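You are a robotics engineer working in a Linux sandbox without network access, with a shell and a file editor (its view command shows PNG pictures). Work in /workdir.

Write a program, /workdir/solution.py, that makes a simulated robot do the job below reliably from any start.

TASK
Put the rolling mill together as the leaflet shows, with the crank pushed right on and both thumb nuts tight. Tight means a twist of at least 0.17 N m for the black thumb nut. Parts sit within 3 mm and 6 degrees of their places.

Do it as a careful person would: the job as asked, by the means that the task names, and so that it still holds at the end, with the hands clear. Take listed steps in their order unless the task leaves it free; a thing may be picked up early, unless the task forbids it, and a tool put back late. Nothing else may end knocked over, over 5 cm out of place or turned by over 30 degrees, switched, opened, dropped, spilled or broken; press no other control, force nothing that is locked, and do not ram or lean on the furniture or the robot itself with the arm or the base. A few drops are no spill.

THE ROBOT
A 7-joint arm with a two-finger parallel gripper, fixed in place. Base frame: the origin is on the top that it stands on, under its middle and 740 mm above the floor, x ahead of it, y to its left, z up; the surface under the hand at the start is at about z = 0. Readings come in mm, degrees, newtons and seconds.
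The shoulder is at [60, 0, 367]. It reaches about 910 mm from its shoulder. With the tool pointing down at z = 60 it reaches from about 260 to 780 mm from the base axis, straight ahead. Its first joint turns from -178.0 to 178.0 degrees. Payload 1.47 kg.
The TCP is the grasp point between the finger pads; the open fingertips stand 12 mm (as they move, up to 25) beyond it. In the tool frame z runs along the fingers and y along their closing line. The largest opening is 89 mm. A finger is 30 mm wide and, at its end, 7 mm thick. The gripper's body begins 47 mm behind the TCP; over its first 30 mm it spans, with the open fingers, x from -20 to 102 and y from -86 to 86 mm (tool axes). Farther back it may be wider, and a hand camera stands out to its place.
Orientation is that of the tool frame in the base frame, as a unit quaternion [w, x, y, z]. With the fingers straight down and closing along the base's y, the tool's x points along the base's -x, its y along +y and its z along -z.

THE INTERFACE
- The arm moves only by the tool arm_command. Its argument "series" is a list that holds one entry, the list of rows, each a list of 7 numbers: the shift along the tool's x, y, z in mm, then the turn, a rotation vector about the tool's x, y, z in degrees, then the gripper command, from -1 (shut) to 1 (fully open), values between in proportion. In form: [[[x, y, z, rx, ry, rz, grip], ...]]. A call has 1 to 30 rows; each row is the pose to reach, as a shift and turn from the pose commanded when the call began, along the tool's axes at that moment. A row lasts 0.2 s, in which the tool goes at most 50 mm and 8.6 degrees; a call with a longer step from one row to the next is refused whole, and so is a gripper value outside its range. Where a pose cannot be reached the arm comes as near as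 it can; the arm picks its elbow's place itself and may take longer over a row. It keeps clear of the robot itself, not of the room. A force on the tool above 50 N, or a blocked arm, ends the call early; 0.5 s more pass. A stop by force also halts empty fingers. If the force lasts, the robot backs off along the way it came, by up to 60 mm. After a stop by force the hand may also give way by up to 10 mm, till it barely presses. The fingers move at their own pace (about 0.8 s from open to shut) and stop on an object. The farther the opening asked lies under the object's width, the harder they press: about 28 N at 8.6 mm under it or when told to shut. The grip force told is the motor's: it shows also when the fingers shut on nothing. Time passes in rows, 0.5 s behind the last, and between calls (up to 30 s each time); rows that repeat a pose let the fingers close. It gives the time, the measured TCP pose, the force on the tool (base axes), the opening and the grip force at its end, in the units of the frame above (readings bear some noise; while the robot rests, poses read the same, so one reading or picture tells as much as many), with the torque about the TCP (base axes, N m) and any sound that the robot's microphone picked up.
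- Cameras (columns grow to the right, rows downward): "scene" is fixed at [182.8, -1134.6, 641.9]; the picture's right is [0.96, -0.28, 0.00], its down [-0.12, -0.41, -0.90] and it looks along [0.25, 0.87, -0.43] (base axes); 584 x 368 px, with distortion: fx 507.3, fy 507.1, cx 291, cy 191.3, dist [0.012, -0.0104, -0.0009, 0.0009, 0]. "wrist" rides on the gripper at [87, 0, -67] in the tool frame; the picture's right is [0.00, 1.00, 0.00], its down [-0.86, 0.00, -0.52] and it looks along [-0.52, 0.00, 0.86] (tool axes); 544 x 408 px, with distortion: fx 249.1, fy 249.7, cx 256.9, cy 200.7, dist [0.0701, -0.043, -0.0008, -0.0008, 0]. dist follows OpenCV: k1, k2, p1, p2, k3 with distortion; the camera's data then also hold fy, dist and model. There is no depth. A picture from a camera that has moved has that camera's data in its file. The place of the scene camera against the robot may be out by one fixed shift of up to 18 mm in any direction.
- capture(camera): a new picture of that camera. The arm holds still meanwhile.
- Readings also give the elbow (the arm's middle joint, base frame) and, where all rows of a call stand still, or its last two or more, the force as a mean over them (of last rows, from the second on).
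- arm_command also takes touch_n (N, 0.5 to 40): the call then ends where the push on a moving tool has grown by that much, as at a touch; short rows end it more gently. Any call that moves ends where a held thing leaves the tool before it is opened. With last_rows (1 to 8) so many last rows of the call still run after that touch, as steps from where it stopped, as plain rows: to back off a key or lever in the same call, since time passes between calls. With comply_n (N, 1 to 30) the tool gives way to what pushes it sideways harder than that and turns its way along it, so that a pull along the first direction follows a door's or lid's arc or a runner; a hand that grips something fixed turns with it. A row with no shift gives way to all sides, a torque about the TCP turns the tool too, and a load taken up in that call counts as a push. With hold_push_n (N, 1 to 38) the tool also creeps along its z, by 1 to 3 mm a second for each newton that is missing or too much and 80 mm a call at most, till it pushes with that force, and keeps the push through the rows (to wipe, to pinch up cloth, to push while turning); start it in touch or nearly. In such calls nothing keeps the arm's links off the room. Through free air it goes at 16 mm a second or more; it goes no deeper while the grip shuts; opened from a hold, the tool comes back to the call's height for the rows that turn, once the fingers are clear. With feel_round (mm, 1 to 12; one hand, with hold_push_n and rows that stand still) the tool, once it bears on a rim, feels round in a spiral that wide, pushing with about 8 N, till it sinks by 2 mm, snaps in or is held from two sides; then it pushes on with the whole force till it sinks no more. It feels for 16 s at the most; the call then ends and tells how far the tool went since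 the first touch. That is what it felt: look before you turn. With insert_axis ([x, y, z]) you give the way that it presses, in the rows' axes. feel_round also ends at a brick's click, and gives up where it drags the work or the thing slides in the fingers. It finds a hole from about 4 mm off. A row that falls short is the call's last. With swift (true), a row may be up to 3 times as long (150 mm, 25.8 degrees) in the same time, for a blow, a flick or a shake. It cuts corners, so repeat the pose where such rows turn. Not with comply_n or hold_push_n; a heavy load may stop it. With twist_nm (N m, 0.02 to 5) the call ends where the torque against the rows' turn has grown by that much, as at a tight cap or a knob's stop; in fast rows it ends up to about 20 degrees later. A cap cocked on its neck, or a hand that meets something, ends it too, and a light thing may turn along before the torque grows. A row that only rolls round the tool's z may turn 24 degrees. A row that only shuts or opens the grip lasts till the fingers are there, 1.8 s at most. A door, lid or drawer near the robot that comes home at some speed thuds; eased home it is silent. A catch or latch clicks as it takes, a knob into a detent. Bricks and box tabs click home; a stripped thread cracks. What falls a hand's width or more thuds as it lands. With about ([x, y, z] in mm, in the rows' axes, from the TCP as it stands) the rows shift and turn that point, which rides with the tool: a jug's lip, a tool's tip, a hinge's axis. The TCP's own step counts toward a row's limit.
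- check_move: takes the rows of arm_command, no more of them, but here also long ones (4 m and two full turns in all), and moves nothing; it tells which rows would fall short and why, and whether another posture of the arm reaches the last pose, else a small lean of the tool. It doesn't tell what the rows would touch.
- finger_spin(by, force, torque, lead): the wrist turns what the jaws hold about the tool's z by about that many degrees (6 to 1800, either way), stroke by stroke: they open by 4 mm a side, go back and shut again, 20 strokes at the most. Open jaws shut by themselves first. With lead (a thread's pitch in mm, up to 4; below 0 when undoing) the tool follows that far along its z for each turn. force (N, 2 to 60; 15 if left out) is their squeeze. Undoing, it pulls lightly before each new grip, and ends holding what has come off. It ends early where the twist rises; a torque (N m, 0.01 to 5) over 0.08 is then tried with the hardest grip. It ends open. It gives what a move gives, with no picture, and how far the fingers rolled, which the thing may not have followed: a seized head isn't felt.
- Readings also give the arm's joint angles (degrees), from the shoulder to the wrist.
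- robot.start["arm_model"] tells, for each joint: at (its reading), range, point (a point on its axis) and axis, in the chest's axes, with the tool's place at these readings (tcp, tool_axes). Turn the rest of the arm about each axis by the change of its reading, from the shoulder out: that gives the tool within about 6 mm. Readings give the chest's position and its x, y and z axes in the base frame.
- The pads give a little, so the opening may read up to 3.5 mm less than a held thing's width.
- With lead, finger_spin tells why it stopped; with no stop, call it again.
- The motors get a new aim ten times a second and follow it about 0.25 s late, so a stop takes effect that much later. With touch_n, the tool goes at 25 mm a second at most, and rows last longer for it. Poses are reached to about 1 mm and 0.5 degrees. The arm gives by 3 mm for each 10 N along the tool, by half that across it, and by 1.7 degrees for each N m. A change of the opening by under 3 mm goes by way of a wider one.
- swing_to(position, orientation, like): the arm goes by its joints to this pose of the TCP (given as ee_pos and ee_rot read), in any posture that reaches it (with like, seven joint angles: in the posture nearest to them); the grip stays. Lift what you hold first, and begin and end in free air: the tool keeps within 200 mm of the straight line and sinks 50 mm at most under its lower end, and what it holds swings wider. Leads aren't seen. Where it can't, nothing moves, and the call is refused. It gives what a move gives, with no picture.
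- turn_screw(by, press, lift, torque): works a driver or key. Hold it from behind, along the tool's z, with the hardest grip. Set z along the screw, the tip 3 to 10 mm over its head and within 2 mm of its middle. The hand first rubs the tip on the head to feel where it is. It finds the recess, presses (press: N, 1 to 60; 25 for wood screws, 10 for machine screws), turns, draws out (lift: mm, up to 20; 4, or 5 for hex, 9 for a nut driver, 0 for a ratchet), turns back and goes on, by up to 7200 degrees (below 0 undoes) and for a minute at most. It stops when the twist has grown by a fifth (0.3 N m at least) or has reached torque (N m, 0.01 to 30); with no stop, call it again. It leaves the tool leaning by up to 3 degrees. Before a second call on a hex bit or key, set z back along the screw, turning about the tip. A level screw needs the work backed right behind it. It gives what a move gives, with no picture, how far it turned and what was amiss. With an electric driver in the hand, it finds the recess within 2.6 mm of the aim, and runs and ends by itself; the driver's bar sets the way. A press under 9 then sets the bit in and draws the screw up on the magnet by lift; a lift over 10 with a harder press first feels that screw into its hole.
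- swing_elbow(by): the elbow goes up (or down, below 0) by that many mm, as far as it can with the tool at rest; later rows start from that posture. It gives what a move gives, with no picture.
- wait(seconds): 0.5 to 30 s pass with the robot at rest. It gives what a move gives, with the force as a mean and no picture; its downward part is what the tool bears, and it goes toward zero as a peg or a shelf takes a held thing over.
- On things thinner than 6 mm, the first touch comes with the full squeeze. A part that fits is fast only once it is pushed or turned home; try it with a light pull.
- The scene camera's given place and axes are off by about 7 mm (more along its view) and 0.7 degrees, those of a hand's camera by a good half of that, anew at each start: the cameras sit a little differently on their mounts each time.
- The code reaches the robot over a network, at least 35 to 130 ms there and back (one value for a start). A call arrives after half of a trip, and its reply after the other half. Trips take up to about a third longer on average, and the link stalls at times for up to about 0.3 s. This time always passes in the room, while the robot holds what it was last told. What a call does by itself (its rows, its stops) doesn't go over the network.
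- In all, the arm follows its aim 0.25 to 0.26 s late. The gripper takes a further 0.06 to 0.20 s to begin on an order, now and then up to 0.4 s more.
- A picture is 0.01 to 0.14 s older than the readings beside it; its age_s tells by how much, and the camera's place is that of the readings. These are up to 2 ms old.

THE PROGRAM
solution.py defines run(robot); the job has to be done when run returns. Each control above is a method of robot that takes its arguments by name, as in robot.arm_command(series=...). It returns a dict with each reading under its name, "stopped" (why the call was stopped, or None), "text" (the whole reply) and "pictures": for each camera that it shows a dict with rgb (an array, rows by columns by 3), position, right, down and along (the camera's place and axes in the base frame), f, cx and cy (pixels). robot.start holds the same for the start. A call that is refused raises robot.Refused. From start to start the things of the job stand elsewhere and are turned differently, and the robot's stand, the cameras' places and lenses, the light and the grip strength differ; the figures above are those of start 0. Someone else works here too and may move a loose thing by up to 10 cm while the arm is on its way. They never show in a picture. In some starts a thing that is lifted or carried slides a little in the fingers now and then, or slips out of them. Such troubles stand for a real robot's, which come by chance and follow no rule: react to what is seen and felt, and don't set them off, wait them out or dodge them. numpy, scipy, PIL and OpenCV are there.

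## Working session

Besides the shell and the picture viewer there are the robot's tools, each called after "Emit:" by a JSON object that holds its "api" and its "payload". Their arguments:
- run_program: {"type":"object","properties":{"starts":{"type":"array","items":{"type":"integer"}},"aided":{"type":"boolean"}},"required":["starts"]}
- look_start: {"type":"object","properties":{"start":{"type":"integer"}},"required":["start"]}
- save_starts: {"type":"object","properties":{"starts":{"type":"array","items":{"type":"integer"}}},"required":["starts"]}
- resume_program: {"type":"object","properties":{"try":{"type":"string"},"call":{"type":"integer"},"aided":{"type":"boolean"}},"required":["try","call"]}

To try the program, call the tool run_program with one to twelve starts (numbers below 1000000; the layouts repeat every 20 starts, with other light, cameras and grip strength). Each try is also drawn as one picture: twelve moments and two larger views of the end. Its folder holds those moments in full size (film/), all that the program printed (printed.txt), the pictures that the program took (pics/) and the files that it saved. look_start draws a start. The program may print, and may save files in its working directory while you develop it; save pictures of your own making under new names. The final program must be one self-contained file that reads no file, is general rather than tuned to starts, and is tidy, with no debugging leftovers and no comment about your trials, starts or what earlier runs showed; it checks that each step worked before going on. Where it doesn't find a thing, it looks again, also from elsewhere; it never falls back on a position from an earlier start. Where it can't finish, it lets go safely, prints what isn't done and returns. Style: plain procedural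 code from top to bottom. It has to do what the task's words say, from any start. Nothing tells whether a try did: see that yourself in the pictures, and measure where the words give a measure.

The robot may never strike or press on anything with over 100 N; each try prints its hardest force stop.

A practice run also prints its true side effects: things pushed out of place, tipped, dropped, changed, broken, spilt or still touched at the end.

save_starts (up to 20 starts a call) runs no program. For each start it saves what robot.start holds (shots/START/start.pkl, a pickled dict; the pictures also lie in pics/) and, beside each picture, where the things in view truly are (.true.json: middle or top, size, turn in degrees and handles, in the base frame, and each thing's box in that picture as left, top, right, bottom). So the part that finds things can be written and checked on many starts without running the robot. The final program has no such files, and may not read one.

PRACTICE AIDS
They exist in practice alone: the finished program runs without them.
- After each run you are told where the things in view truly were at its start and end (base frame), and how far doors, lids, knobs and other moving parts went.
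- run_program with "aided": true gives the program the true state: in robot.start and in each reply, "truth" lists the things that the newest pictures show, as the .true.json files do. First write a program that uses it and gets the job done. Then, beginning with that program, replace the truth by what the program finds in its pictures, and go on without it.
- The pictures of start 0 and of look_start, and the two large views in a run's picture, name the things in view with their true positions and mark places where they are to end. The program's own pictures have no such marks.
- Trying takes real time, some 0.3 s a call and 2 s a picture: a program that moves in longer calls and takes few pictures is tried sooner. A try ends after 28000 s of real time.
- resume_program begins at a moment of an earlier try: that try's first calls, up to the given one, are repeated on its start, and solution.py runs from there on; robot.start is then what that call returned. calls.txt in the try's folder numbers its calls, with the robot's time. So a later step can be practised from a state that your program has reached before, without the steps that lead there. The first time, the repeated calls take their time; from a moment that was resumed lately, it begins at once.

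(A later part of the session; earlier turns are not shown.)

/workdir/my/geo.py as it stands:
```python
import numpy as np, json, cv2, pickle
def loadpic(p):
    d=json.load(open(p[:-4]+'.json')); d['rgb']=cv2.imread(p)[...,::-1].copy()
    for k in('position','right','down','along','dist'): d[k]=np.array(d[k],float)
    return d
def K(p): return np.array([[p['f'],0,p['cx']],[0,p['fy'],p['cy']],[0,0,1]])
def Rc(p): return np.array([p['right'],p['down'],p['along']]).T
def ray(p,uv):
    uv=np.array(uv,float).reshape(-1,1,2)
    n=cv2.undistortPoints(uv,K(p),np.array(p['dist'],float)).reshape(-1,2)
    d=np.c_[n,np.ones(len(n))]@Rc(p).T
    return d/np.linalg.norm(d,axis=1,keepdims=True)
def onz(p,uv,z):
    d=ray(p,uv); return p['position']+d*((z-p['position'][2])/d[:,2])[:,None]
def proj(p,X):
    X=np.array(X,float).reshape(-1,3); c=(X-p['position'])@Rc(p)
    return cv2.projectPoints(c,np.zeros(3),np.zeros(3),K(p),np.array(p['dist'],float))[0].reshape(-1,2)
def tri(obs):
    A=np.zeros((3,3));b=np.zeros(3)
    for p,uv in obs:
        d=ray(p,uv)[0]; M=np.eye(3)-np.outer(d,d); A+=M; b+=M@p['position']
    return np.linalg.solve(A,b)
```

View /workdir/my/t.png

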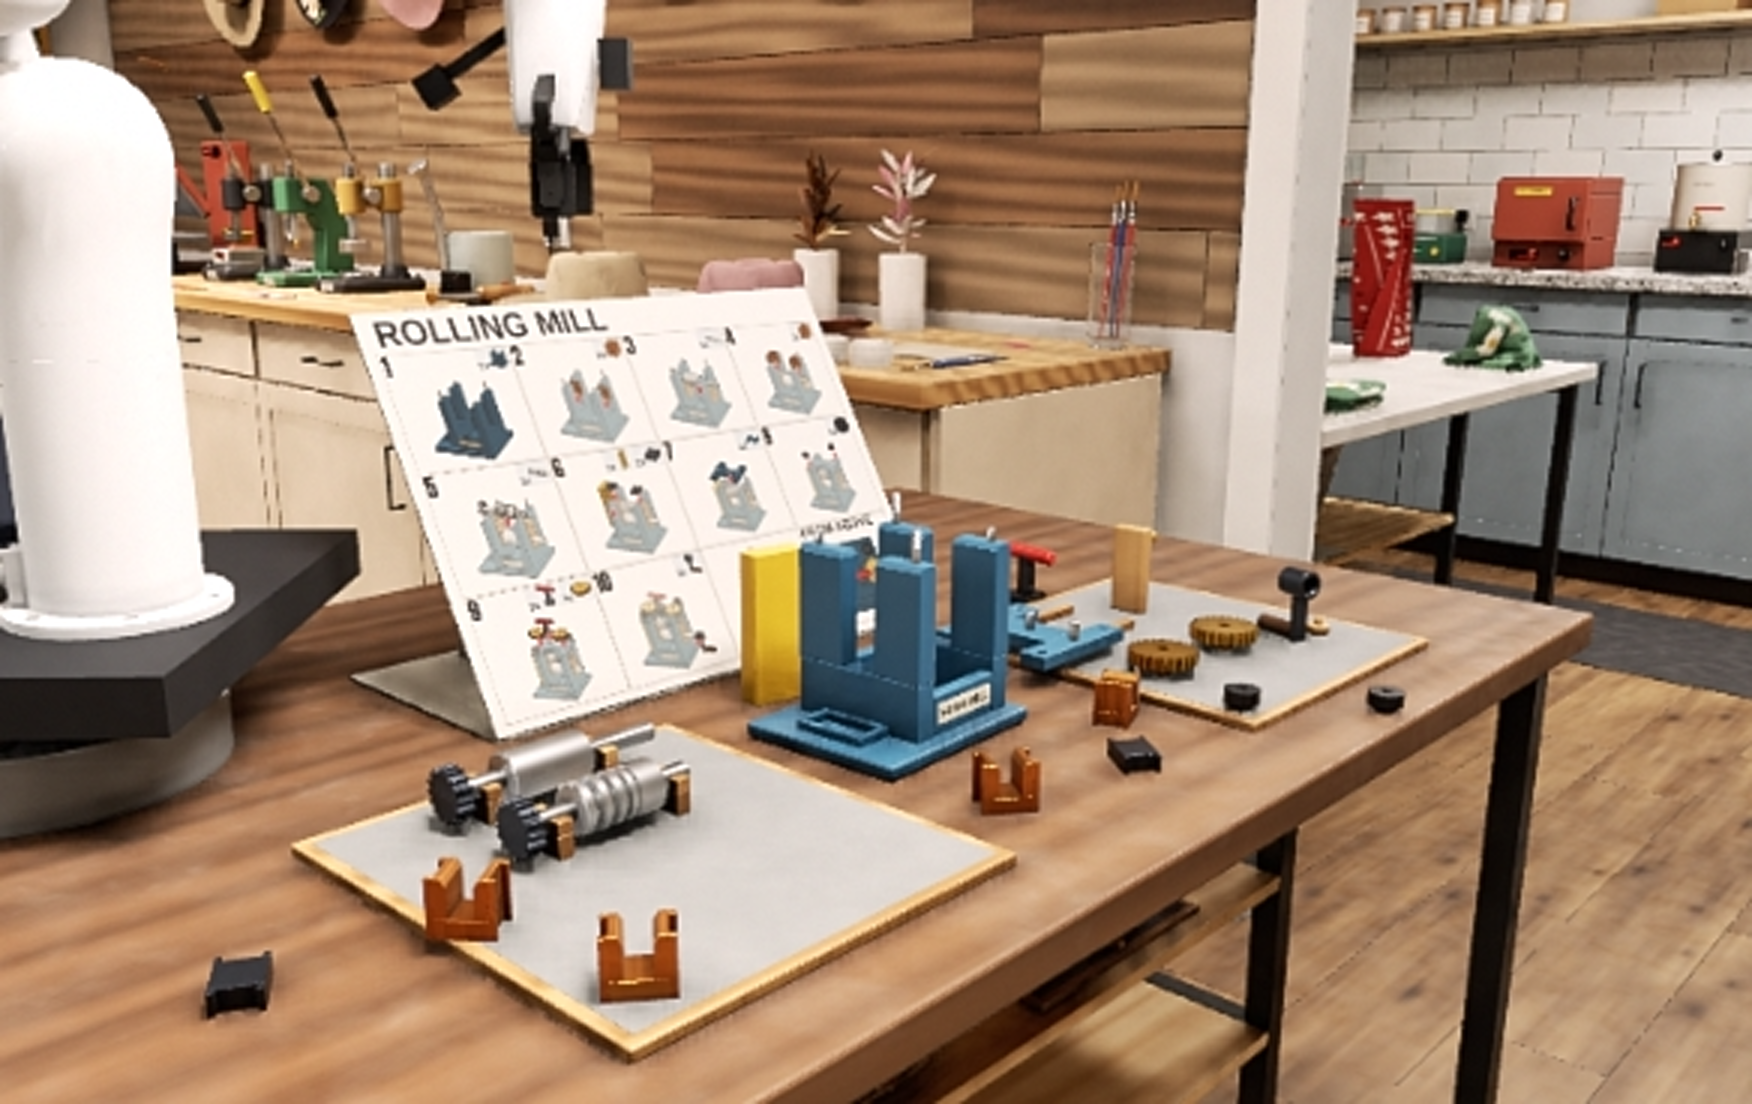

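```bash
cd /workdir; python3 -c "
import sys; sys.path.insert(0,'my')
from geo import *
from scipy.optimize import least_squares
p=loadpic('shots/2/pics/000_scene.png')
f=lambda u,v:((u+.5)/3-.5,(v+.5)/3-.5)
BL=onz(p,f(497,740),0)[0];B2=onz(p,f(740,672),0)[0];print(BL,B2,np.degrees(np.arctan2(*(B2-BL)[1::-1])))
def res(x):
    a,t,W,H=x; u=np.array([np.cos(a),np.sin(a),0]); n=np.array([-np.sin(a),np.cos(a),0]); v=n*np.sin(t)+np.array([0,0,np.cos(t)])
    return np.r_[proj(p,BL+v*H)[0]-f(352,315),proj(p,BL+v*H+u*W)[0]-f(805,290),(a-np.arctan2(*(B2-BL)[1::-1]))*20]
r=least_squares(res,[.8,.5,400,300]);print(np.degrees(r.x[:2]),r.x[2:],r.fun)
"
cat > my/mlib.py <<'E'
import numpy as np, json, pickle
from scipy.spatial.transform import Rotation as Rot
S={}
def qmat(q): return Rot.from_quat([q[1],q[2],q[3],q[0]]).as_matrix()
def matq(R):
    q=Rot.from_matrix(R).as_quat(); return [q[3],q[0],q[1],q[2]]
def note(r):
    S['p']=np.array(r['ee_pos'],float); S['R']=qmat(r['ee_rot']); S['r']=r; return r
def init(robot):
    S['robot']=robot; S['g']=1.0; note(robot.start)
def unit(v): v=np.array(v,float); return v/np.linalg.norm(v)
def rz(a): return Rot.from_euler('z',a,degrees=True).as_matrix()
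DOWN=np.diag([-1.,1,-1])
def down(yaw=0,tilt=0): return rz(yaw)@DOWN@Rot.from_euler('y',tilt,degrees=True).as_matrix()
def rows_to(p,R,g,step=45,astep=8):
    d=S['R'].T@(np.array(p,float)-S['p']); w=Rot.from_matrix(S['R'].T@R).as_rotvec(degrees=True)
    n=max(1,int(np.ceil(max(np.linalg.norm(d)/step,np.linalg.norm(w)/astep))))
    return [[*(d*(i+1)/n),*(w*(i+1)/n),g] for i in range(n)]
def go(p,R=None,g=None,step=45,astep=8,hold=0,**kw):
    if R is None: R=S['R']
    if g is not None: S['g']=g
    while True:
        rows=rows_to(p,R,S['g'],step,astep); rows+=[rows[-1]]*hold
        r=note(S['robot'].arm_command(series=[[[float(v) for v in x] for x in rows[:30]]],**kw))
        if len(rows)<=30 or r['stopped']: return r
def swing(p,R,like=None):
    kw={} if like is None else {'like':like}
    return note(S['robot'].swing_to(position=[float(v) for v in p],orientation=[float(v) for v in matq(R)],**kw))
CAMP=np.array([87.,0,-67]); CAMR=np.array([[0,1,0],[-.8562,0,-.5167],[-.5167,0,.8562]]).T
def lookpose(eye,target,dn):
    z=unit(np.array(target,float)-eye); x=unit(np.cross(dn,z)); y=np.cross(z,x)
    R=np.array([x,y,z]).T@CAMR.T
    u,_,vt=np.linalg.svd(R); R=u@vt
    return np.array(eye)-R@CAMP,R
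def snap(c='wrist'):
    r=S['robot'].capture(camera=c); return r['pictures'][c]
def st(tag=''):
    r=S['r']; print(tag,r['clock'],r['ee_pos'],r['ee_rot'],'F',r['ft_force'],'T',r['ft_torque'],'gap',r['finger_gap'],r['gripper_force'],r['joint angles'],r['stopped'])
E

```

```text
[ 2.73953221e+02  6.93576954e+01 -5.68434189e-14] [428.64277832 208.08589742   0.        ] 41.886289895986096
[41.28123799 31.01089169] [416.65527678 313.25082843] [ 0.01423073  0.24456547 -0.01849558 -0.30985868 -0.21120296]
```

```bash
cd /workdir; cat > my/e1.py <<'E'
def run(robot):
    init(robot)
    a=np.radians(41.3);t=np.radians(31);W,H=417,313
    BL=np.array([274,69.4,0]); u=np.array([np.cos(a),np.sin(a),0]); n=np.array([-np.sin(a),np.cos(a),0]); v=n*np.sin(t)+np.array([0,0,np.cos(t)])
    N=np.cross(u,v)
    print(robot.start['text'])
    go(S['p']+[0,0,80],g=-1)
    first=True
    for row,(h,el,d) in enumerate([(240,15,150),(148,20,160),(55,35,185)]):
        cols=range(4) if row%2==0 else range(3,-1,-1)
        for c in cols:
            T=BL+u*(W*(c+.5)/4)+v*h
            e=np.radians(el); dirv=N*np.cos(e)+v*np.sin(e)
            p,R=lookpose(T+dirv*d,T,v)
            print(row,c,p,R[:,2])
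            try:
                if first:
                    swing(p+[0,0,130],R); first=False
                go(p,R,hold=2)
            except robot.Refused as ex: print('refused',ex); return
            st(); snap()
    print(S['r']['text'])
E
cat my/mlib.py my/e1.py > solution.py; python3 - <<'E'
import sys; sys.path.insert(0,'/workdir/my')
from mlib import *
a=np.radians(41.3);t=np.radians(31);W,H=417,313
BL=np.array([274,69.4,0]); u=np.array([np.cos(a),np.sin(a),0]); n=np.array([-np.sin(a),np.cos(a),0]); v=n*np.sin(t)+np.array([0,0,np.cos(t)])
N=np.cross(u,v)
for sg in (1,-1):
  for row,(h,el,d) in enumerate([(240,15,150),(148,20,160),(55,35,185)]):
    for c in (0,3):
            T=BL+u*(W*(c+.5)/4)+v*h
            e=np.radians(el); dirv=N*np.cos(e)+v*np.sin(e)
            p,R=lookpose(T+dirv*d,T,sg*v)
            print(sg,row,c,p.round(),R[:,2].round(2),R[:,0].round(2),((p-BL)@N).round(), (T+dirv*d).round())
E
```

```text
1 0 0 [235. 193. 268.] [-0.15  0.17 -0.97] [ 0.64 -0.73 -0.22] 36.0 [300. 118. 314.]
1 0 3 [469. 400. 268.] [-0.15  0.17 -0.97] [ 0.64 -0.73 -0.22] 36.0 [535. 325. 314.]
1 1 0 [266. 157. 197.] [-0.09  0.1  -0.99] [ 0.65 -0.74 -0.14] 41.0 [329.  85. 251.]
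1 1 3 [501. 363. 197.] [-0.09  0.1  -0.99] [ 0.65 -0.74 -0.14] 41.0 [564. 292. 251.]
1 2 0 [293. 127. 139.] [ 0.08 -0.09 -0.99] [ 0.65 -0.75  0.12] 45.0 [344.  69. 216.]
1 2 3 [528. 334. 139.] [ 0.08 -0.09 -0.99] [ 0.65 -0.75  0.12] 45.0 [579. 275. 216.]
-1 0 0 [272. 150. 212.] [-0.64  0.73 -0.26] [-0.17  0.19  0.97] 56.0 [300. 118. 314.]
-1 0 3 [507. 357. 212.] [-0.64  0.73 -0.26] [-0.17  0.19  0.97] 56.0 [535. 325. 314.]
-1 1 0 [307. 111. 147.] [-0.62  0.71 -0.34] [-0.22  0.26  0.94] 68.0 [329.  85. 251.]
-1 1 3 [542. 317. 147.] [-0.62  0.71 -0.34] [-0.22  0.26  0.94] 68.0 [564. 292. 251.]
-1 2 0 [341.  72. 106.] [-0.54  0.62 -0.57] [-0.38  0.43  0.82] 91.0 [344.  69. 216.]
-1 2 3 [576. 279. 106.] [-0.54  0.62 -0.57] [-0.38  0.43  0.82] 91.0 [579. 275. 216.]
```

Emit:
{"api": "run_program", "payload": {"starts": [2]}}

```text
start 2: the program ran to its end; ended at 24 s after 26 calls; force stops 4, the hardest at 58 N; side effects: none; picture: runs/003_start2/film.png
truly, at the start (base frame, mm): rolling mill frame middle [525.0, 56.0, 74.0], turned 48.0 degrees; bronze bearing block middle [586.0, -72.0, 16.0], turned -81.0 degrees; bronze bearing block middle [312.0, -230.0, 24.0], turned -97.0 degrees; bronze bearing block middle [398.0, -286.0, 24.0], turned -84.0 degrees; bronze bearing block middle [680.0, 73.0, 16.0], turned 156.0 degrees; long shaft roller middle [325.0, -66.0, 28.0], turned 45.0 degrees; steel pressure block middle [675.0, -7.0, 6.0], turned -172.0 degrees; grooved roller middle [361.0, -122.0, 28.0], turned 45.0 degrees; steel pressure block middle [220.0, -275.0, 6.0], turned 14.0 degrees; yellow gear guard middle [447.0, 125.0, 54.0], turned 129.0 degrees; mill top plate middle [639.0, 204.0, 28.0], turned -45.0 degrees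; brass adjusting gear middle [729.0, 153.0, 21.0], turned 45.0 degrees; brass adjusting gear middle [790.0, 212.0, 21.0], turned 45.0 degrees; red adjusting handle middle [658.0, 365.0, 26.0], turned 129.0 degrees; rolling mill crank middle [844.0, 239.0, 37.0], turned 118.0 degrees; black thumb nut middle [764.0, 71.0, 16.0], turned -162.0 degrees
truly, at the end (base frame, mm): rolling mill frame middle [525.0, 56.0, 74.0], turned 48.0 degrees; bronze bearing block middle [586.0, -72.0, 16.0], turned -81.0 degrees; bronze bearing block middle [312.0, -230.0, 24.0], turned -97.0 degrees; bronze bearing block middle [398.0, -286.0, 24.0], turned -84.0 degrees; bronze bearing block middle [680.0, 73.0, 16.0], turned 156.0 degrees; long shaft roller middle [325.0, -66.0, 28.0], turned 45.0 degrees; steel pressure block middle [675.0, -7.0, 6.0], turned -172.0 degrees; grooved roller middle [361.0, -122.0, 28.0], turned 45.0 degrees; steel pressure block middle [220.0, -275.0, 6.0], turned 14.0 degrees; yellow gear guard middle [447.0, 125.0, 54.0], turned 129.0 degrees; mill top plate middle [639.0, 204.0, 28.0], turned -45.0 degrees; brass adjusting gear middle [729.0, 152.0, 21.0], turned 44.0 degrees; brass adjusting gear middle [790.0, 212.0, 21.0], turned 44.0 degrees; red adjusting handle middle [662.0, 366.0, 26.0], turned 119.0 degrees; rolling mill crank middle [845.0, 238.0, 37.0], turned 118.0 degrees; black thumb nut middle [765.0, 71.0, 16.0], turned -162.0 degrees
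 0.0 19.6 [-1.7, 17.3, 45.1, 108.9, 0.2, 56.7, 89.1] stopped in row 3: the force on the tool passed its limit at 58 N (the readings are from after the stop); the commanded pose is now the measured one
1 2 [422.99892918 294.68344365 196.78073938] [-0.09059768  0.10312518 -0.99053383]
 13.3 [440.2, 363.3, 283.6] [-0.074, 0.912, -0.396, -0.076] F [-0.2, -1.3, -3.4] T [0.21, -0.05, -0.03] gap 0.0 18.9 [-2.2, 14.2, 44.7, 113.2, 2.0, 52.6, 87.0] stopped in row 3: the held thing left the tool; the commanded pose is now the measured one
1 1 [344.67964327 225.87826977 196.78073938] [-0.09059768  0.10312518 -0.99053383]
 15.4 [346.8, 225.9, 198.1] [-0.033, 0.91, -0.409, -0.058] F [0.5, -0.3, 0.4] T [-0.02, 0.02, 0.02] gap 0.0 19.5 [-6.7, -9.2, 42.1, 147.9, 21.3, 41.1, 67.2] None
1 0 [266.36035735 157.07309588 196.78073938] [-0.09059768  0.10312518 -0.99053383]
 17.1 [266.0, 158.9, 197.1] [-0.026, 0.908, -0.414, -0.063] F [-1.3, 0.1, 0.3] T [0.02, -0.01, -0.01] gap 0.0 19.7 [0.9, -33.7, 35.1, 165.5, 34.9, 50.6, 55.7] None
2 0 [292.62125284 127.18094582 138.89670077] [ 0.08169334 -0.09298958 -0.99231   ]
 18.6 [292.7, 125.4, 140.5] [0.025, 0.91, -0.41, 0.055] F [0.2, 1.2, 1.0] T [-0.02, -0.02, 0.01] gap 0.0 19.5 [-9.4, -22.6, 51.8, 170.4, 24.8, 26.0, 66.1] None
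2 1 [370.94053876 195.98611971 138.89670077] [ 0.08169334 -0.09298958 -0.99231   ]
 20.4 [372.1, 196.8, 138.1] [0.025, 0.909, -0.412, 0.057] F [0.8, -1.2, -0.4] T [0.0, -0.02, 0.01] gap 0.0 19.6 [-27.4, 7.2, 59.9, 149.5, -28.7, 28.7, 106.5] None
2 2 [449.25982468 264.79129359 138.89670077] [ 0.08169334 -0.09298958 -0.99231   ]
 22.1 [449.2, 263.8, 137.8] [0.026, 0.909, -0.412, 0.056] F [-0.2, -0.8, 0.5] T [0.0, 0.05, 0.01] gap 0.0 19.7 [-10.6, 27.1, 47.5, 126.4, -42.2, 41.9, 116.1] None
2 3 [527.57911059 333.59646748 138.89670077] [ 0.08169334 -0.09298958 -0.99231   ]
 23.7 [526.9, 333.6, 140.3] [0.026, 0.909, -0.412, 0.056] F [-0.3, -0.9, -0.1] T [-0.01, -0.01, 0.02] gap 0.0 19.3 [2.0, 42.8, 42.6, 100.7, -44.5, 53.8, 114.5] None
clock: 23.7
ee_pos: [526.9, 333.6, 140.3]
ee_rot: [0.026, 0.909, -0.412, 0.056]
ft_force: [-0.3, -0.9, -0.1]
mean force: [0.23, 0.16, -0.11]
ft_torque: [-0.01, -0.01, 0.02]
finger_gap: 0.0
gripper_force: 19.3
joint angles: [2.0, 42.8, 42.6, 100.7, -44.5, 53.8, 114.5]
elbow: [285.9, 40.6, 556.4]
joints allow a turn about the tool's z of: [120.0, -300.0]
chest position: [0.1, 0.1, 367.1]
chest axes: [[1.0, 0.0, 0.0], [0.0, 1.0, 0.0], [0.0, 0.0, 1.0]]
stops so far: 4, the hardest at 58 N
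```

```bash
cd /workdir; ls runs/003_start2 runs/003_start2/*/; cat runs/003_start2/printed.txt | cut -c1-330 | sed -n 12,32p; cat runs/003_start2/calls.txt | cut -c1-200
```

```text
runs/003_start2:
calls.txt
film
film.png
pics
printed.txt
solution.py

runs/003_start2/film/:
00_0s.png
01_0s.png
02_5s.png
03_5s.png
04_11s.png
05_11s.png
06_17s.png
07_17s.png
08_24s.png
09_24s.png
10_24s.png
11_24s.png

runs/003_start2/pics/:
000_scene.json
000_scene.png
000_wrist.json
000_wrist.png
005_wrist.json
005_wrist.png
007_wrist.json
007_wrist.png
009_wrist.json
009_wrist.png
012_wrist.json
012_wrist.png
014_wrist.json
014_wrist.png
016_wrist.json
016_wrist.png
018_wrist.json
018_wrist.png
021_wrist.json
021_wrist.png
023_wrist.json
023_wrist.png
025_wrist.json
025_wrist.png
027_wrist.json
027_wrist.png
030_wrist.json
030_wrist.png
0 0 [234.51105632 193.32639448 267.7171891 ] [-0.14723134  0.16758992 -0.97480077]
 6.8 [235.9, 194.7, 289.4] [-0.044, 0.906, -0.409, -0.105] F [1.5, 1.3, 2.3] T [0.01, 0.03, -0.01] gap 12.6 0.1 [3.7, -46.5, 29.4, 156.4, 34.7, 74.2, 60.5] stopped in row 4: the force on the tool passed its limit at 50 N (the readings are from after the stop); the commanded pose is now the measured one
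0 1 [312.83034223 262.13156836 267.7171891 ] [-0.14723134  0.16758992 -0.97480077]
 8.4 [316.3, 261.7, 288.2] [-0.047, 0.906, -0.406, -0.108] F [-1.3, -1.3, 2.3] T [-0.05, 0.1, 0.02] gap 0.0 19.1 [-4.1, -21.6, 39.5, 140.1, 30.6, 62.8, 65.7] stopped in row 5: the force on the tool passed its limit at 52 N (the readings are from after the stop); the commanded pose is now the measured one
0 2 [391.14962815 330.93674225 267.7171891 ] [-0.14723134  0.16758992 -0.97480077]
 10.1 [395.0, 333.1, 287.5] [-0.051, 0.906, -0.407, -0.106] F [-10.2, -10.0, 41.6] T [0.04, 0.47, 0.11] gap 0.0 20.4 [-7.4, 4.6, 47.6, 121.0, 12.2, 56.5, 81.7] None
0 3 [469.46891407 399.74191613 267.7171891 ] [-0.14723134  0.16758992 -0.97480077]
 11.2 [418.4, 357.5, 287.7] [-0.054, 0.906, -0.407, -0.105] F [-0.4, -0.2, 4.6] T [-0.01, 0.06, 0.03] gap 0.0 19.0 [-4.5, 12.6, 47.0, 113.9, 5.1, 56.9, 87.3] stopped in row 3: the force on the tool passed its limit at 58 N (the readings are from after the stop); the commanded pose is now the measured one
1 3 [501.3182151  363.48861754 196.78073938] [-0.09059768  0.10312518 -0.99053383]
 12.2 [442.8, 369.2, 287.6] [-0.059, 0.91, -0.399, -0.091] F [1.1, -1.8, 3.3] T [0.02, 0.02, 0.05] gap 0.0 19.6 [-1.7, 17.3, 45.1, 108.9, 0.2, 56.7, 89.1] stopped in row 3: the force on the tool passed its limit at 58 N (the readings are from after the stop); the commanded pose is now the measured one
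1 2 [422.99892918 294.68344365 196.78073938] [-0.09059768  0.10312518 -0.99053383]
 13.3 [440.2, 363.3, 283.6] [-0.074, 0.912, -0.396, -0.076] F [-0.2, -1.3, -3.4] T [0.21, -0.05, -0.03] gap 0.0 18.9 [-2.2, 14.2, 44.7, 113.2, 2.0, 52.6, 87.0] stopped in row 3: the held thing left the tool; the commanded pose is now the measured one
1 1 [344.67964327 225.87826977 196.78073938] [-0.09059768  0.10312518 -0.99053383]
 15.4 [346.8, 225.9, 198.1] [-0.033, 0.91, -0.409, -0.058] F [0.5, -0.3, 0.4] T [-0.02, 0.02, 0.02] gap 0.0 19.5 [-6.7, -9.2, 42.1, 147.9, 21.3, 41.1, 67.2] None
1 0 [266.36035735 157.07309588 196.78073938] [-0.09059768  0.10312518 -0.99053383]
 17.1 [266.0, 158.9, 197.1] [-0.026, 0.908, -0.414, -0.063] F [-1.3, 0.1, 0.3] T [0.02, -0.01, -0.01] gap 0.0 19.7 [0.9, -33.7, 35.1, 165.5, 34.9, 50.6, 55.7] None
2 0 [292.62125284 127.18094582 138.89670077] [ 0.08169334 -0.09298958 -0.99231   ]
 18.6 [292.7, 125.4, 140.5] [0.025, 0.91, -0.41, 0.055] F [0.2, 1.2, 1.0] T [-0.02, -0.02, 0.01] gap 0.0 19.5 [-9.4, -22.6, 51.8, 170.4, 24.8, 26.0, 66.1] None
2 1 [370.94053876 195.98611971 138.89670077] [ 0.08169334 -0.09298958 -0.99231   ]
 20.4 [372.1, 196.8, 138.1] [0.025, 0.909, -0.412, 0.057] F [0.8, -1.2, -0.4] T [0.0, -0.02, 0.01] gap 0.0 19.6 [-27.4, 7.2, 59.9, 149.5, -28.7, 28.7, 106.5] None
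2 2 [449.25982468 264.79129359 138.89670077] [ 0.08169334 -0.09298958 -0.99231   ]
1 1.0 s arm_command
2 5.5 s swing_to
3 6.8 s arm_command
4 6.9 s capture
5 8.4 s arm_command
6 8.5 s capture
7 10.1 s arm_command
8 10.2 s capture
9 11.2 s arm_command
10 11.2 s capture
11 12.2 s arm_command
12 12.3 s capture
13 13.3 s arm_command
14 13.4 s capture
15 15.4 s arm_command
16 15.5 s capture
17 17.1 s arm_command
18 17.2 s capture
19 18.6 s arm_command
20 18.6 s capture
21 20.4 s arm_command
22 20.5 s capture
23 22.1 s arm_command
24 22.1 s capture
25 23.7 s arm_command
26 23.8 s capture
```

View /workdir/runs/003_start2/film.png

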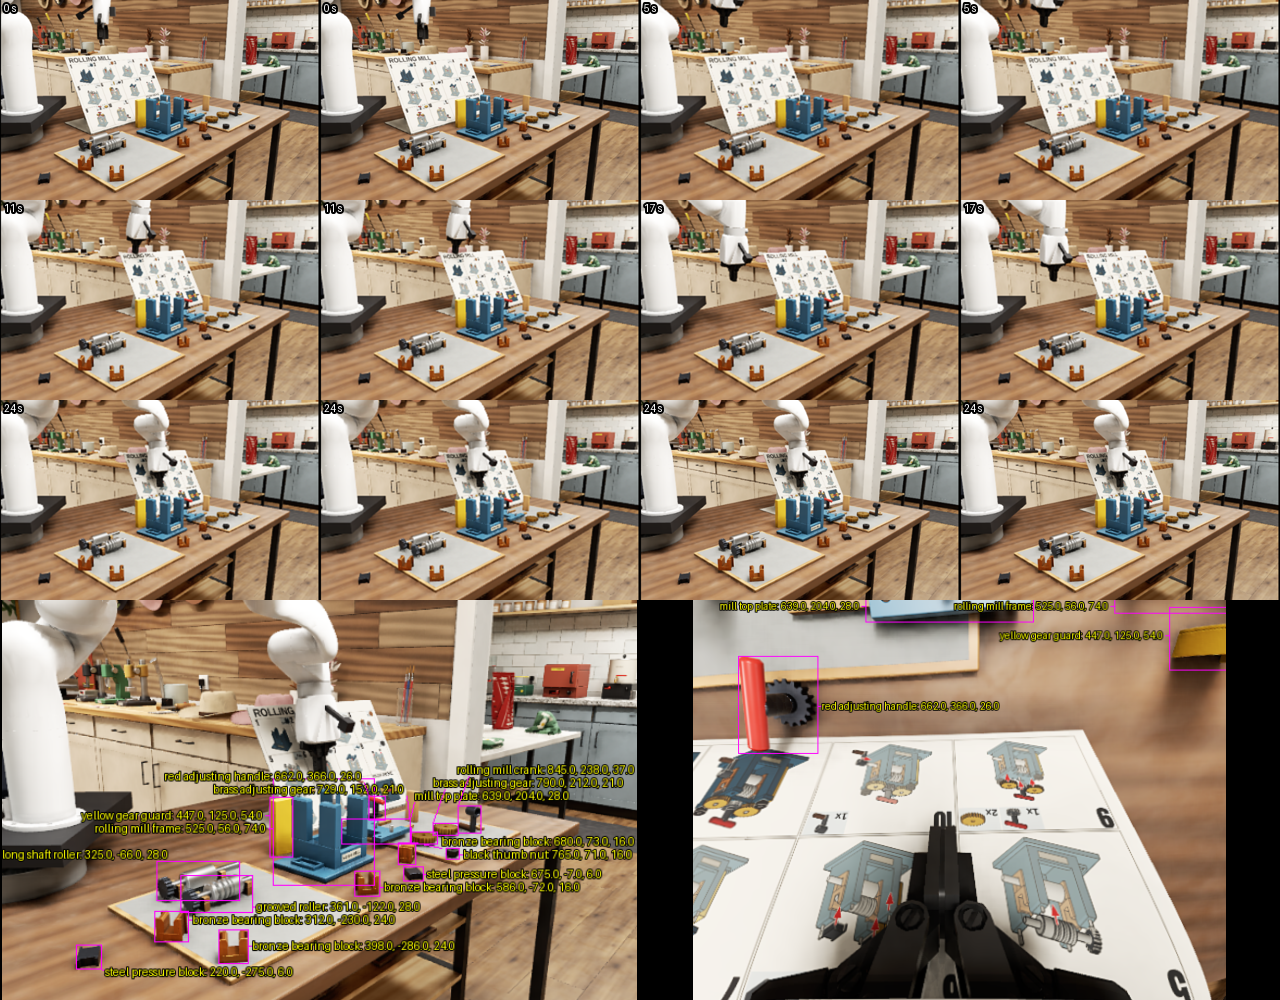

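```bash
cd /workdir; cat > my/mont.py <<'E'
import sys,cv2,numpy as np
def mont(files,out,cols=3,sc=1.0,rot=False,crop=None):
    ims=[]
    for f in files:
        i=cv2.imread(f) if isinstance(f,str) else f
        if crop: i=i[crop[1]:crop[3],crop[0]:crop[2]]
        if rot: i=i[::-1,::-1]
        i=cv2.resize(i,None,fx=sc,fy=sc,interpolation=cv2.INTER_CUBIC if sc>1 else cv2.INTER_AREA)
        if isinstance(f,str): cv2.putText(i,f.split('/')[-1][:-4],(4,14),0,.45,(0,255,0),1)
        ims.append(i)
    h=max(i.shape[0] for i in ims);w=max(i.shape[1] for i in ims)
    rows=(len(ims)+cols-1)//cols
    M=np.zeros((rows*h,cols*w,3),np.uint8)
    for k,i in enumerate(ims): M[k//cols*h:k//cols*h+i.shape[0],k%cols*w:k%cols*w+i.shape[1]]=i
    cv2.imwrite(out,M)
if __name__=='__main__':
    cols=int(sys.argv[1]); sc=float(sys.argv[2]); rot=sys.argv[3]=='r'
    mont(sys.argv[4:],'my/t.png',cols,sc,rot)
E
python3 my/mont.py 3 1 r runs/003_start2/pics/0{05,07,09,12,14,16,18,21,23,25,27,30}_wrist.png
```

```text
(no output)
```

View /workdir/my/t.png

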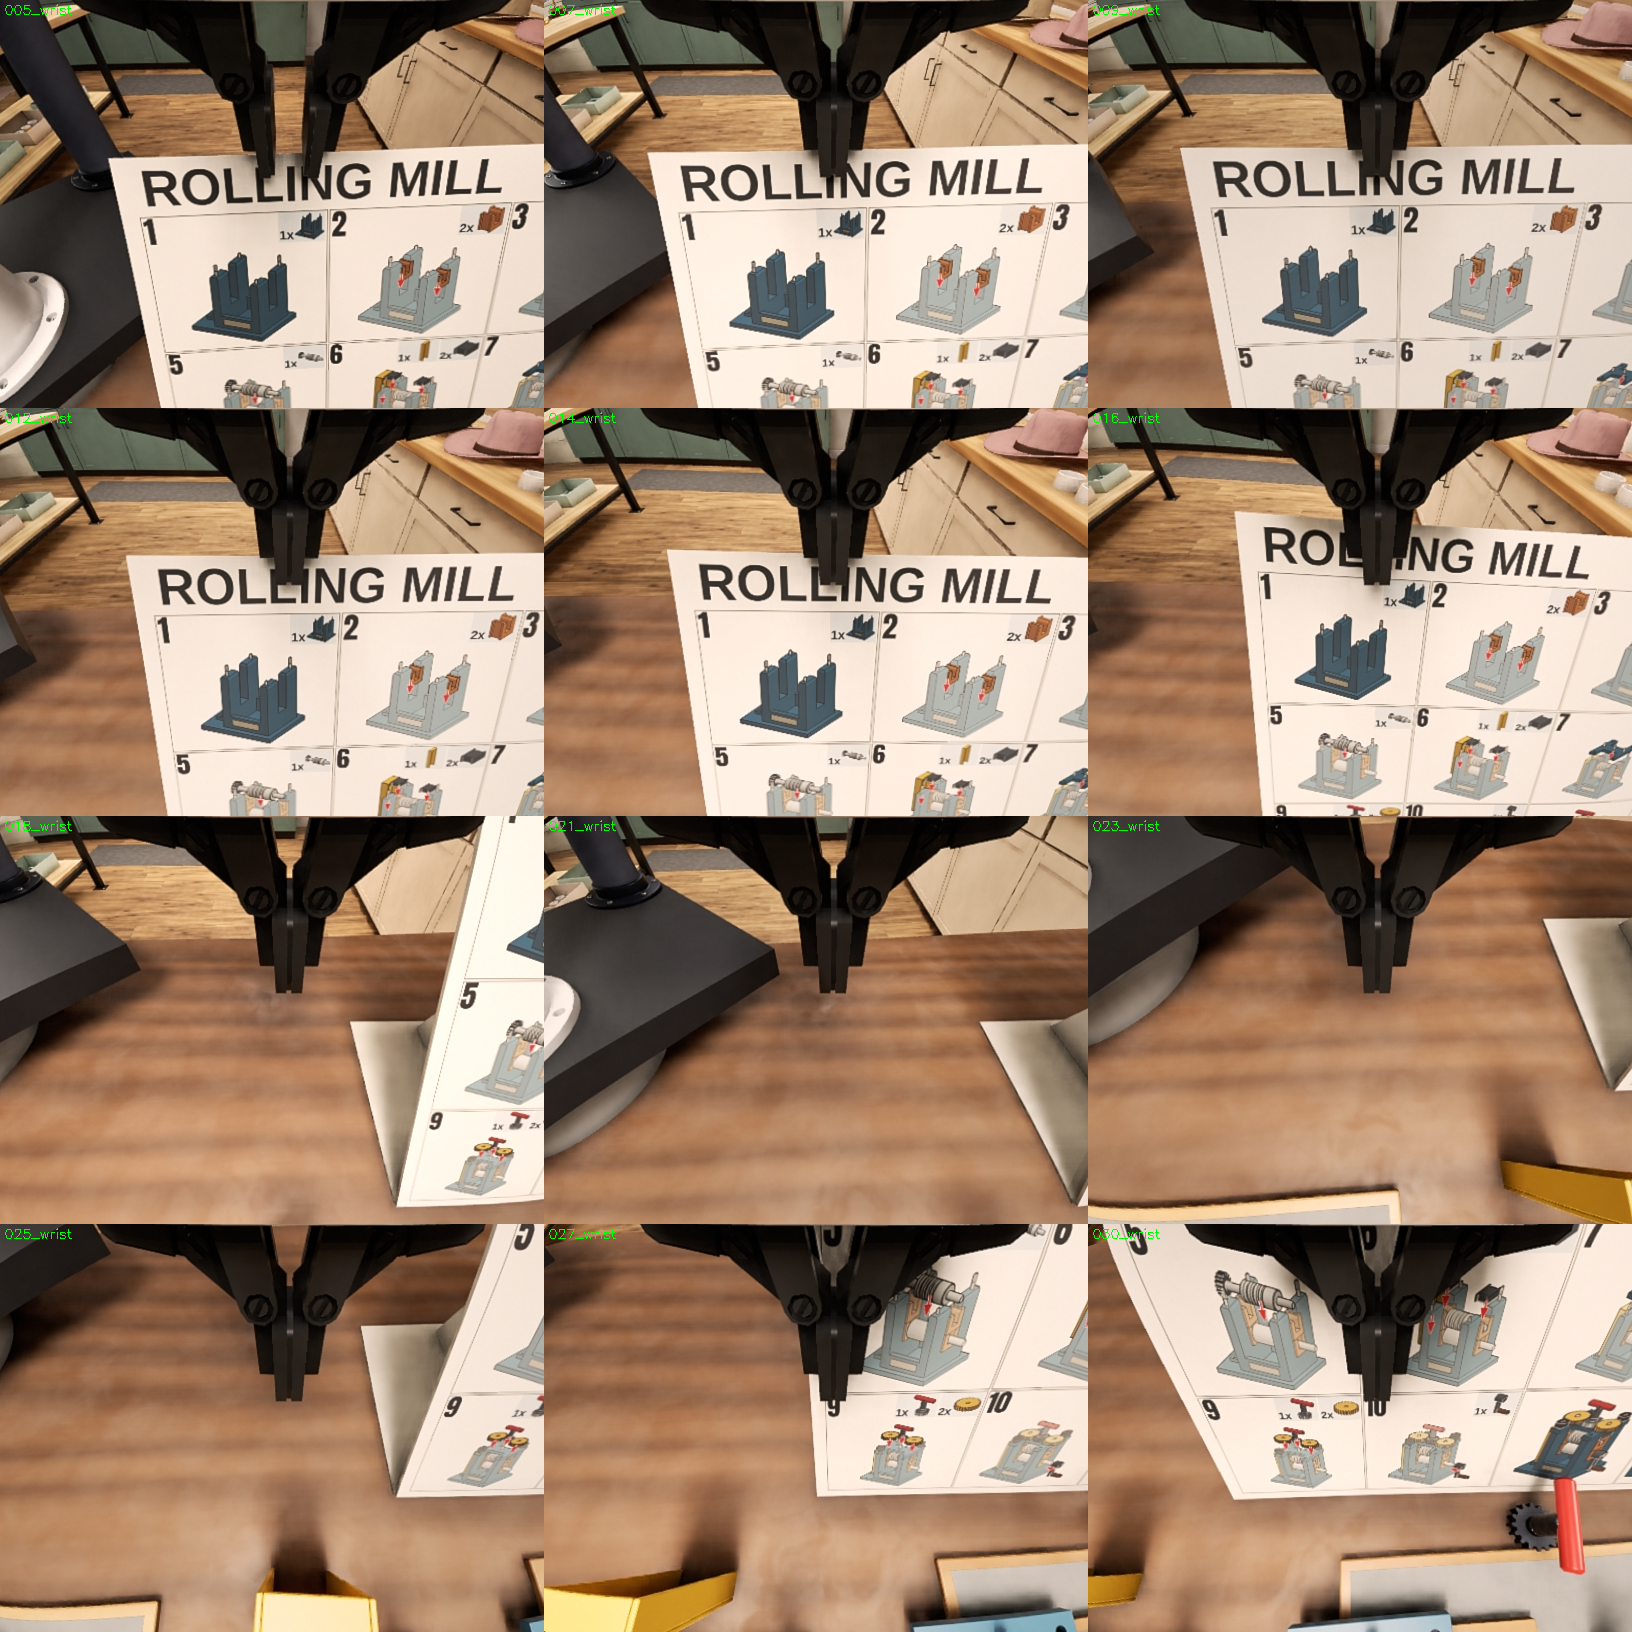

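```bash
cd /workdir; cat > my/e2.py <<'E'
def run(robot):
    init(robot)
    go([S['p'][0],S['p'][1],420])
    for eye,T in [([520,20,420],[350,200,130]),([600,150,400],[350,200,130]),([420,-80,400],[350,200,130])]:
        p,R=lookpose(np.array(eye,float),T,[0,0,1])
        swing(p,R); go(p,R,hold=2); st(); snap()
E
cat my/mlib.py my/e2.py > solution.py
```

```text
(no output)
```

Emit:
{"api": "run_program", "payload": {"starts": [7]}}

```text
start 7: the program ran to its end; ended at 10 s after 10 calls; force stops 0; side effects: none; picture: runs/004_start7/film.png
truly, at the start (base frame, mm): rolling mill frame middle [566.0, -20.0, 74.0], turned 121.0 degrees; bronze bearing block middle [493.0, -280.0, 24.0], turned -44.0 degrees; bronze bearing block middle [421.0, -430.0, 16.0], turned 81.0 degrees; bronze bearing block middle [356.0, -454.0, 16.0], turned -36.0 degrees; bronze bearing block middle [423.0, -79.0, 24.0], turned 45.0 degrees; long shaft roller middle [320.0, -113.0, 28.0], turned 45.0 degrees; steel pressure block middle [713.0, -86.0, 6.0], turned 84.0 degrees; grooved roller middle [356.0, -168.0, 28.0], turned 45.0 degrees; steel pressure block middle [457.0, -244.0, 14.0], turned -54.0 degrees; yellow gear guard middle [252.0, -313.0, 54.0], turned 179.0 degrees; mill top plate middle [667.0, 141.0, 28.0], turned -103.0 degrees; brass adjusting gear middle [751.0, 71.0, 21.0], turned 44.0 degrees; brass adjusting gear middle [812.0, 130.0, 21.0], turned 44.0 degrees; red adjusting handle middle [784.0, 312.0, 34.0], turned -86.0 degrees; rolling mill crank middle [854.0, 223.0, 37.0], turned -90.0 degrees; black thumb nut middle [670.0, -131.0, 8.0], turned 4.0 degrees
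truly, at the end (base frame, mm): rolling mill frame middle [566.0, -20.0, 74.0], turned 121.0 degrees; bronze bearing block middle [493.0, -280.0, 24.0], turned -44.0 degrees; bronze bearing block middle [421.0, -430.0, 16.0], turned 81.0 degrees; bronze bearing block middle [356.0, -454.0, 16.0], turned -36.0 degrees; bronze bearing block middle [423.0, -79.0, 24.0], turned 45.0 degrees; long shaft roller middle [320.0, -113.0, 28.0], turned 45.0 degrees; steel pressure block middle [713.0, -86.0, 6.0], turned 84.0 degrees; grooved roller middle [356.0, -168.0, 28.0], turned 45.0 degrees; steel pressure block middle [457.0, -244.0, 14.0], turned -54.0 degrees; yellow gear guard middle [252.0, -313.0, 54.0], turned 179.0 degrees; mill top plate middle [667.0, 141.0, 28.0], turned -103.0 degrees; brass adjusting gear middle [751.0, 71.0, 21.0], turned 44.0 degrees; brass adjusting gear middle [812.0, 130.0, 21.0], turned 44.0 degrees; red adjusting handle middle [784.0, 312.0, 34.0], turned -86.0 degrees; rolling mill crank middle [854.0, 223.0, 37.0], turned -90.0 degrees; black thumb nut middle [670.0, -131.0, 8.0], turned 4.0 degrees
 5.0 [453.5, 89.9, 367.6] [-0.032, 0.915, -0.394, -0.075] F [0.6, 1.5, 0.0] T [-0.04, 0.03, 0.03] gap 88.8 0.0 [-28.1, -11.9, 33.7, 119.8, 14.3, 76.6, 47.1] None
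 7.5 [502.0, 169.3, 353.7] [-0.012, 0.989, -0.101, -0.105] F [-0.4, -0.4, 0.2] T [0.01, 0.0, 0.01] gap 88.8 0.0 [-5.8, 9.1, 25.8, 101.2, 2.5, 80.9, 31.0] None
 10.3 [395.7, 19.0, 359.3] [-0.085, 0.783, -0.606, -0.108] F [-0.8, -1.0, -0.8] T [-0.01, 0.0, -0.04] gap 88.8 0.0 [-19.2, -23.7, 10.8, 134.1, 19.3, 76.6, 60.2] None
```

```bash
cd /workdir; ls runs/004_start7/pics; python3 my/mont.py 3 1 n runs/004_start7/pics/0{05,09,12}_wrist.png 2>/dev/null || python3 my/mont.py 3 1 n $(ls runs/004_start7/pics/*_wrist.png | tail -3)
```

```text
000_scene.json
000_scene.png
000_wrist.json
000_wrist.png
004_wrist.json
004_wrist.png
008_wrist.json
008_wrist.png
012_wrist.json
012_wrist.png
```

View /workdir/my/t.png

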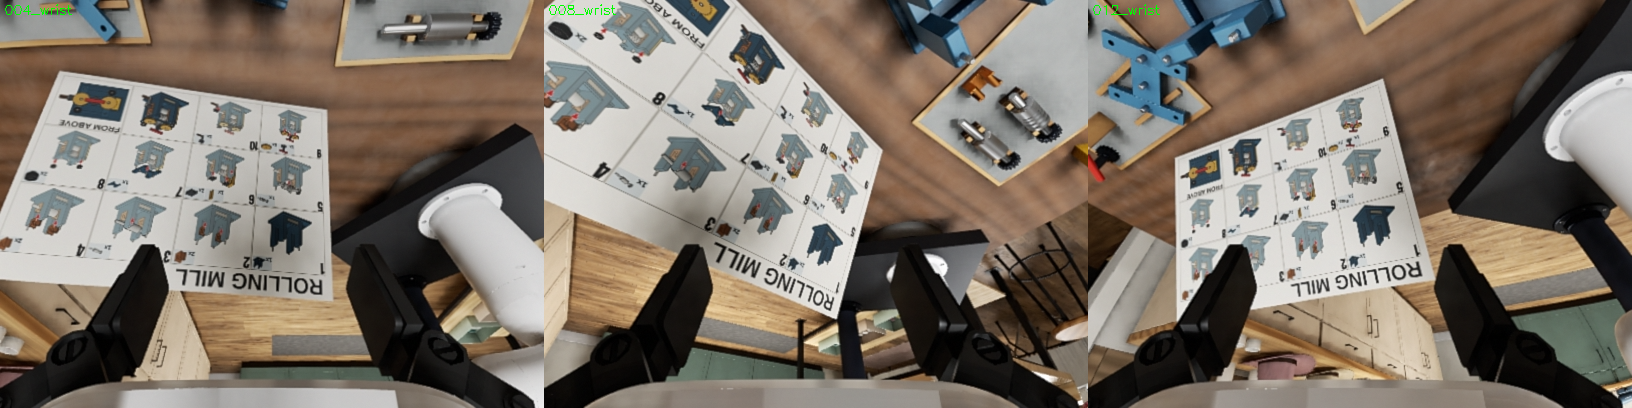

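```bash
cd /workdir; python3 -c "
import sys; sys.path.insert(0,'my')
from geo import *
a,b,c=[loadpic(f'runs/004_start7/pics/{n}_wrist.png') for n in('004','008','012')]
BL=tri([(a,(326,109)),(b,(882-544,151)),(c,(1383-1088,78))])
BR=tri([(a,(59,71)),(c,(1175-1088,157))])
TL=tri([(a,(332,300)),(b,(837-544,319)),(c,(1434-1088,280))])
print(BL,BR,TL,np.linalg.norm(BR-BL),np.linalg.norm(TL-BL),np.degrees(np.arctan2(*(BR-BL)[1::-1])),np.degrees(np.arccos((TL-BL)[2]/np.linalg.norm(TL-BL))))
"
```

```text
[327.70205691  54.69195212   6.13422932] [664.61694699 297.55457051   2.52941776] [245.44034722 172.37344714 262.53422886] 415.33948672199045 293.8654163329924 35.78567094348688 29.248564599800186
```

```bash
cd /workdir; cat > my/e1.py <<'E'
def run(robot):
    init(robot)
    BL=np.array([327.7,54.7,4]);BR=np.array([664.6,297.6,4]);TL=np.array([245.4,172.4,262.5])
    u=unit(BR-BL);v=unit(TL-BL);N=unit(np.cross(u,v));W=415
    go([S['p'][0],S['p'][1],400])
    first=True
    for row,(h,el,d) in enumerate([(215,0,142),(130,5,145),(45,18,165)]):
        cols=range(4) if row%2==0 else range(3,-1,-1)
        for c in cols:
            T=BL+u*(10+(W-20)*(c+.5)/4)+v*(h+8)
            e=np.radians(el); dirv=N*np.cos(e)+v*np.sin(e)
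            p,R=lookpose(T+dirv*d,T,v)
            if first:
                swing(p+N*60+[0,0,60],R); first=False
            r=go(p,R,hold=2,step=25)
            st(); snap()
            if r['stopped']: return
E
cat my/mlib.py my/e1.py > solution.py
```

```text
(no output)
```

Emit:
{"api": "run_program", "payload": {"starts": [7]}}

```text
start 7: the program ran to its end; ended at 27 s after 26 calls; force stops 0; side effects: none; picture: runs/005_start7/film.png
truly, at the start (base frame, mm): rolling mill frame middle [566.0, -20.0, 74.0], turned 121.0 degrees; bronze bearing block middle [493.0, -280.0, 24.0], turned -44.0 degrees; bronze bearing block middle [421.0, -430.0, 16.0], turned 81.0 degrees; bronze bearing block middle [356.0, -454.0, 16.0], turned -36.0 degrees; bronze bearing block middle [423.0, -79.0, 24.0], turned 45.0 degrees; long shaft roller middle [320.0, -113.0, 28.0], turned 45.0 degrees; steel pressure block middle [713.0, -86.0, 6.0], turned 84.0 degrees; grooved roller middle [356.0, -168.0, 28.0], turned 45.0 degrees; steel pressure block middle [457.0, -244.0, 14.0], turned -54.0 degrees; yellow gear guard middle [252.0, -313.0, 54.0], turned 179.0 degrees; mill top plate middle [667.0, 141.0, 28.0], turned -103.0 degrees; brass adjusting gear middle [751.0, 71.0, 21.0], turned 44.0 degrees; brass adjusting gear middle [812.0, 130.0, 21.0], turned 44.0 degrees; red adjusting handle middle [784.0, 312.0, 34.0], turned -86.0 degrees; rolling mill crank middle [854.0, 223.0, 37.0], turned -90.0 degrees; black thumb nut middle [670.0, -131.0, 8.0], turned 4.0 degrees
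truly, at the end (base frame, mm): rolling mill frame middle [566.0, -20.0, 74.0], turned 121.0 degrees; bronze bearing block middle [493.0, -280.0, 24.0], turned -44.0 degrees; bronze bearing block middle [421.0, -430.0, 16.0], turned 81.0 degrees; bronze bearing block middle [356.0, -454.0, 16.0], turned -36.0 degrees; bronze bearing block middle [423.0, -79.0, 24.0], turned 45.0 degrees; long shaft roller middle [320.0, -113.0, 28.0], turned 45.0 degrees; steel pressure block middle [713.0, -86.0, 6.0], turned 84.0 degrees; grooved roller middle [356.0, -168.0, 28.0], turned 45.0 degrees; steel pressure block middle [457.0, -244.0, 14.0], turned -54.0 degrees; yellow gear guard middle [252.0, -313.0, 54.0], turned 179.0 degrees; mill top plate middle [667.0, 141.0, 28.0], turned -103.0 degrees; brass adjusting gear middle [751.0, 71.0, 21.0], turned 44.0 degrees; brass adjusting gear middle [812.0, 130.0, 21.0], turned 44.0 degrees; red adjusting handle middle [784.0, 312.0, 34.0], turned -86.0 degrees; rolling mill crank middle [854.0, 223.0, 37.0], turned -90.0 degrees; black thumb nut middle [670.0, -131.0, 8.0], turned 4.0 degrees
 5.6 [322.3, 165.1, 253.5] [-0.115, 0.859, -0.441, -0.232] F [0.0, -0.4, -0.4] T [0.0, -0.01, 0.0] gap 88.8 0.2 [-14.8, -19.0, 27.5, 148.0, 38.3, 68.9, 44.3] None
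 7.5 [404.1, 223.3, 254.3] [-0.115, 0.859, -0.446, -0.225] F [-0.2, 1.0, -0.1] T [0.01, 0.01, 0.01] gap 88.8 0.1 [-13.3, 0.4, 32.7, 131.2, 32.1, 61.5, 55.4] None
 9.5 [482.8, 282.0, 250.9] [-0.115, 0.859, -0.442, -0.232] F [-0.1, -0.5, 0.0] T [0.01, 0.03, 0.04] gap 88.8 0.1 [-7.1, 20.0, 32.4, 110.8, 21.6, 60.5, 66.6] None
 11.4 [563.9, 338.8, 253.9] [-0.115, 0.859, -0.442, -0.232] F [0.0, -0.2, -0.2] T [-0.02, 0.01, -0.02] gap 88.8 0.0 [2.7, 38.4, 28.9, 83.6, 13.1, 67.3, 75.7] None
 13.3 [586.3, 306.4, 181.6] [-0.095, 0.869, -0.446, -0.192] F [1.0, 1.3, -0.3] T [0.02, -0.02, 0.03] gap 88.8 0.1 [2.5, 43.7, 26.6, 85.4, 6.9, 60.2, 73.9] None
 15.3 [503.6, 249.7, 180.6] [-0.097, 0.867, -0.449, -0.191] F [-0.7, 0.1, 1.4] T [0.03, 0.02, -0.03] gap 88.8 0.2 [-6.6, 26.5, 29.8, 113.3, 14.4, 50.6, 66.2] None
 17.2 [426.7, 192.2, 182.7] [-0.094, 0.868, -0.447, -0.193] F [0.2, 0.2, -0.7] T [0.01, 0.0, -0.02] gap 88.8 0.1 [-14.0, 10.7, 31.9, 132.8, 23.8, 49.0, 54.8] None
 19.3 [345.8, 134.3, 182.2] [-0.094, 0.868, -0.447, -0.193] F [0.6, 0.1, 0.3] T [0.0, -0.03, -0.02] gap 88.8 0.1 [-17.2, -6.9, 29.6, 150.4, 33.6, 51.9, 41.6] None
 21.0 [369.2, 99.7, 122.6] [-0.046, 0.885, -0.454, -0.095] F [0.9, 0.5, -0.4] T [-0.02, -0.03, -0.01] gap 88.8 0.0 [-17.2, 2.8, 30.6, 154.0, 19.6, 30.0, 50.2] None
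 23.0 [449.3, 157.3, 123.7] [-0.048, 0.883, -0.457, -0.092] F [-0.6, 0.4, -0.3] T [0.02, 0.03, 0.0] gap 88.8 0.1 [-13.2, 17.6, 30.5, 136.4, 4.6, 32.2, 67.1] None
 24.9 [529.5, 215.7, 121.9] [-0.043, 0.885, -0.454, -0.094] F [0.4, -0.8, 0.0] T [-0.03, 0.01, 0.01] gap 88.8 0.0 [-3.0, 31.8, 25.4, 114.2, -2.8, 40.4, 75.9] None
 26.8 [609.6, 273.4, 124.2] [-0.043, 0.885, -0.454, -0.094] F [-0.1, -0.3, -0.2] T [0.01, 0.03, -0.03] gap 88.8 0.1 [6.0, 46.7, 21.9, 87.1, -5.6, 51.9, 79.8] None
```

```bash
cd /workdir; python3 -c "
import sys,glob; sys.path.insert(0,'my')
from mont import *
f=sorted(glob.glob('runs/005_start7/pics/*wrist.png'))[1:]
f=f[:4]+f[4:8][::-1]+f[8:]
mont(f[:6],'my/t.png',3,2.6,True,(150,90,370,310))
mont(f[6:],'my/t2.png',3,2.6,True,(150,90,370,310))
"
```

```text
(no output)
```

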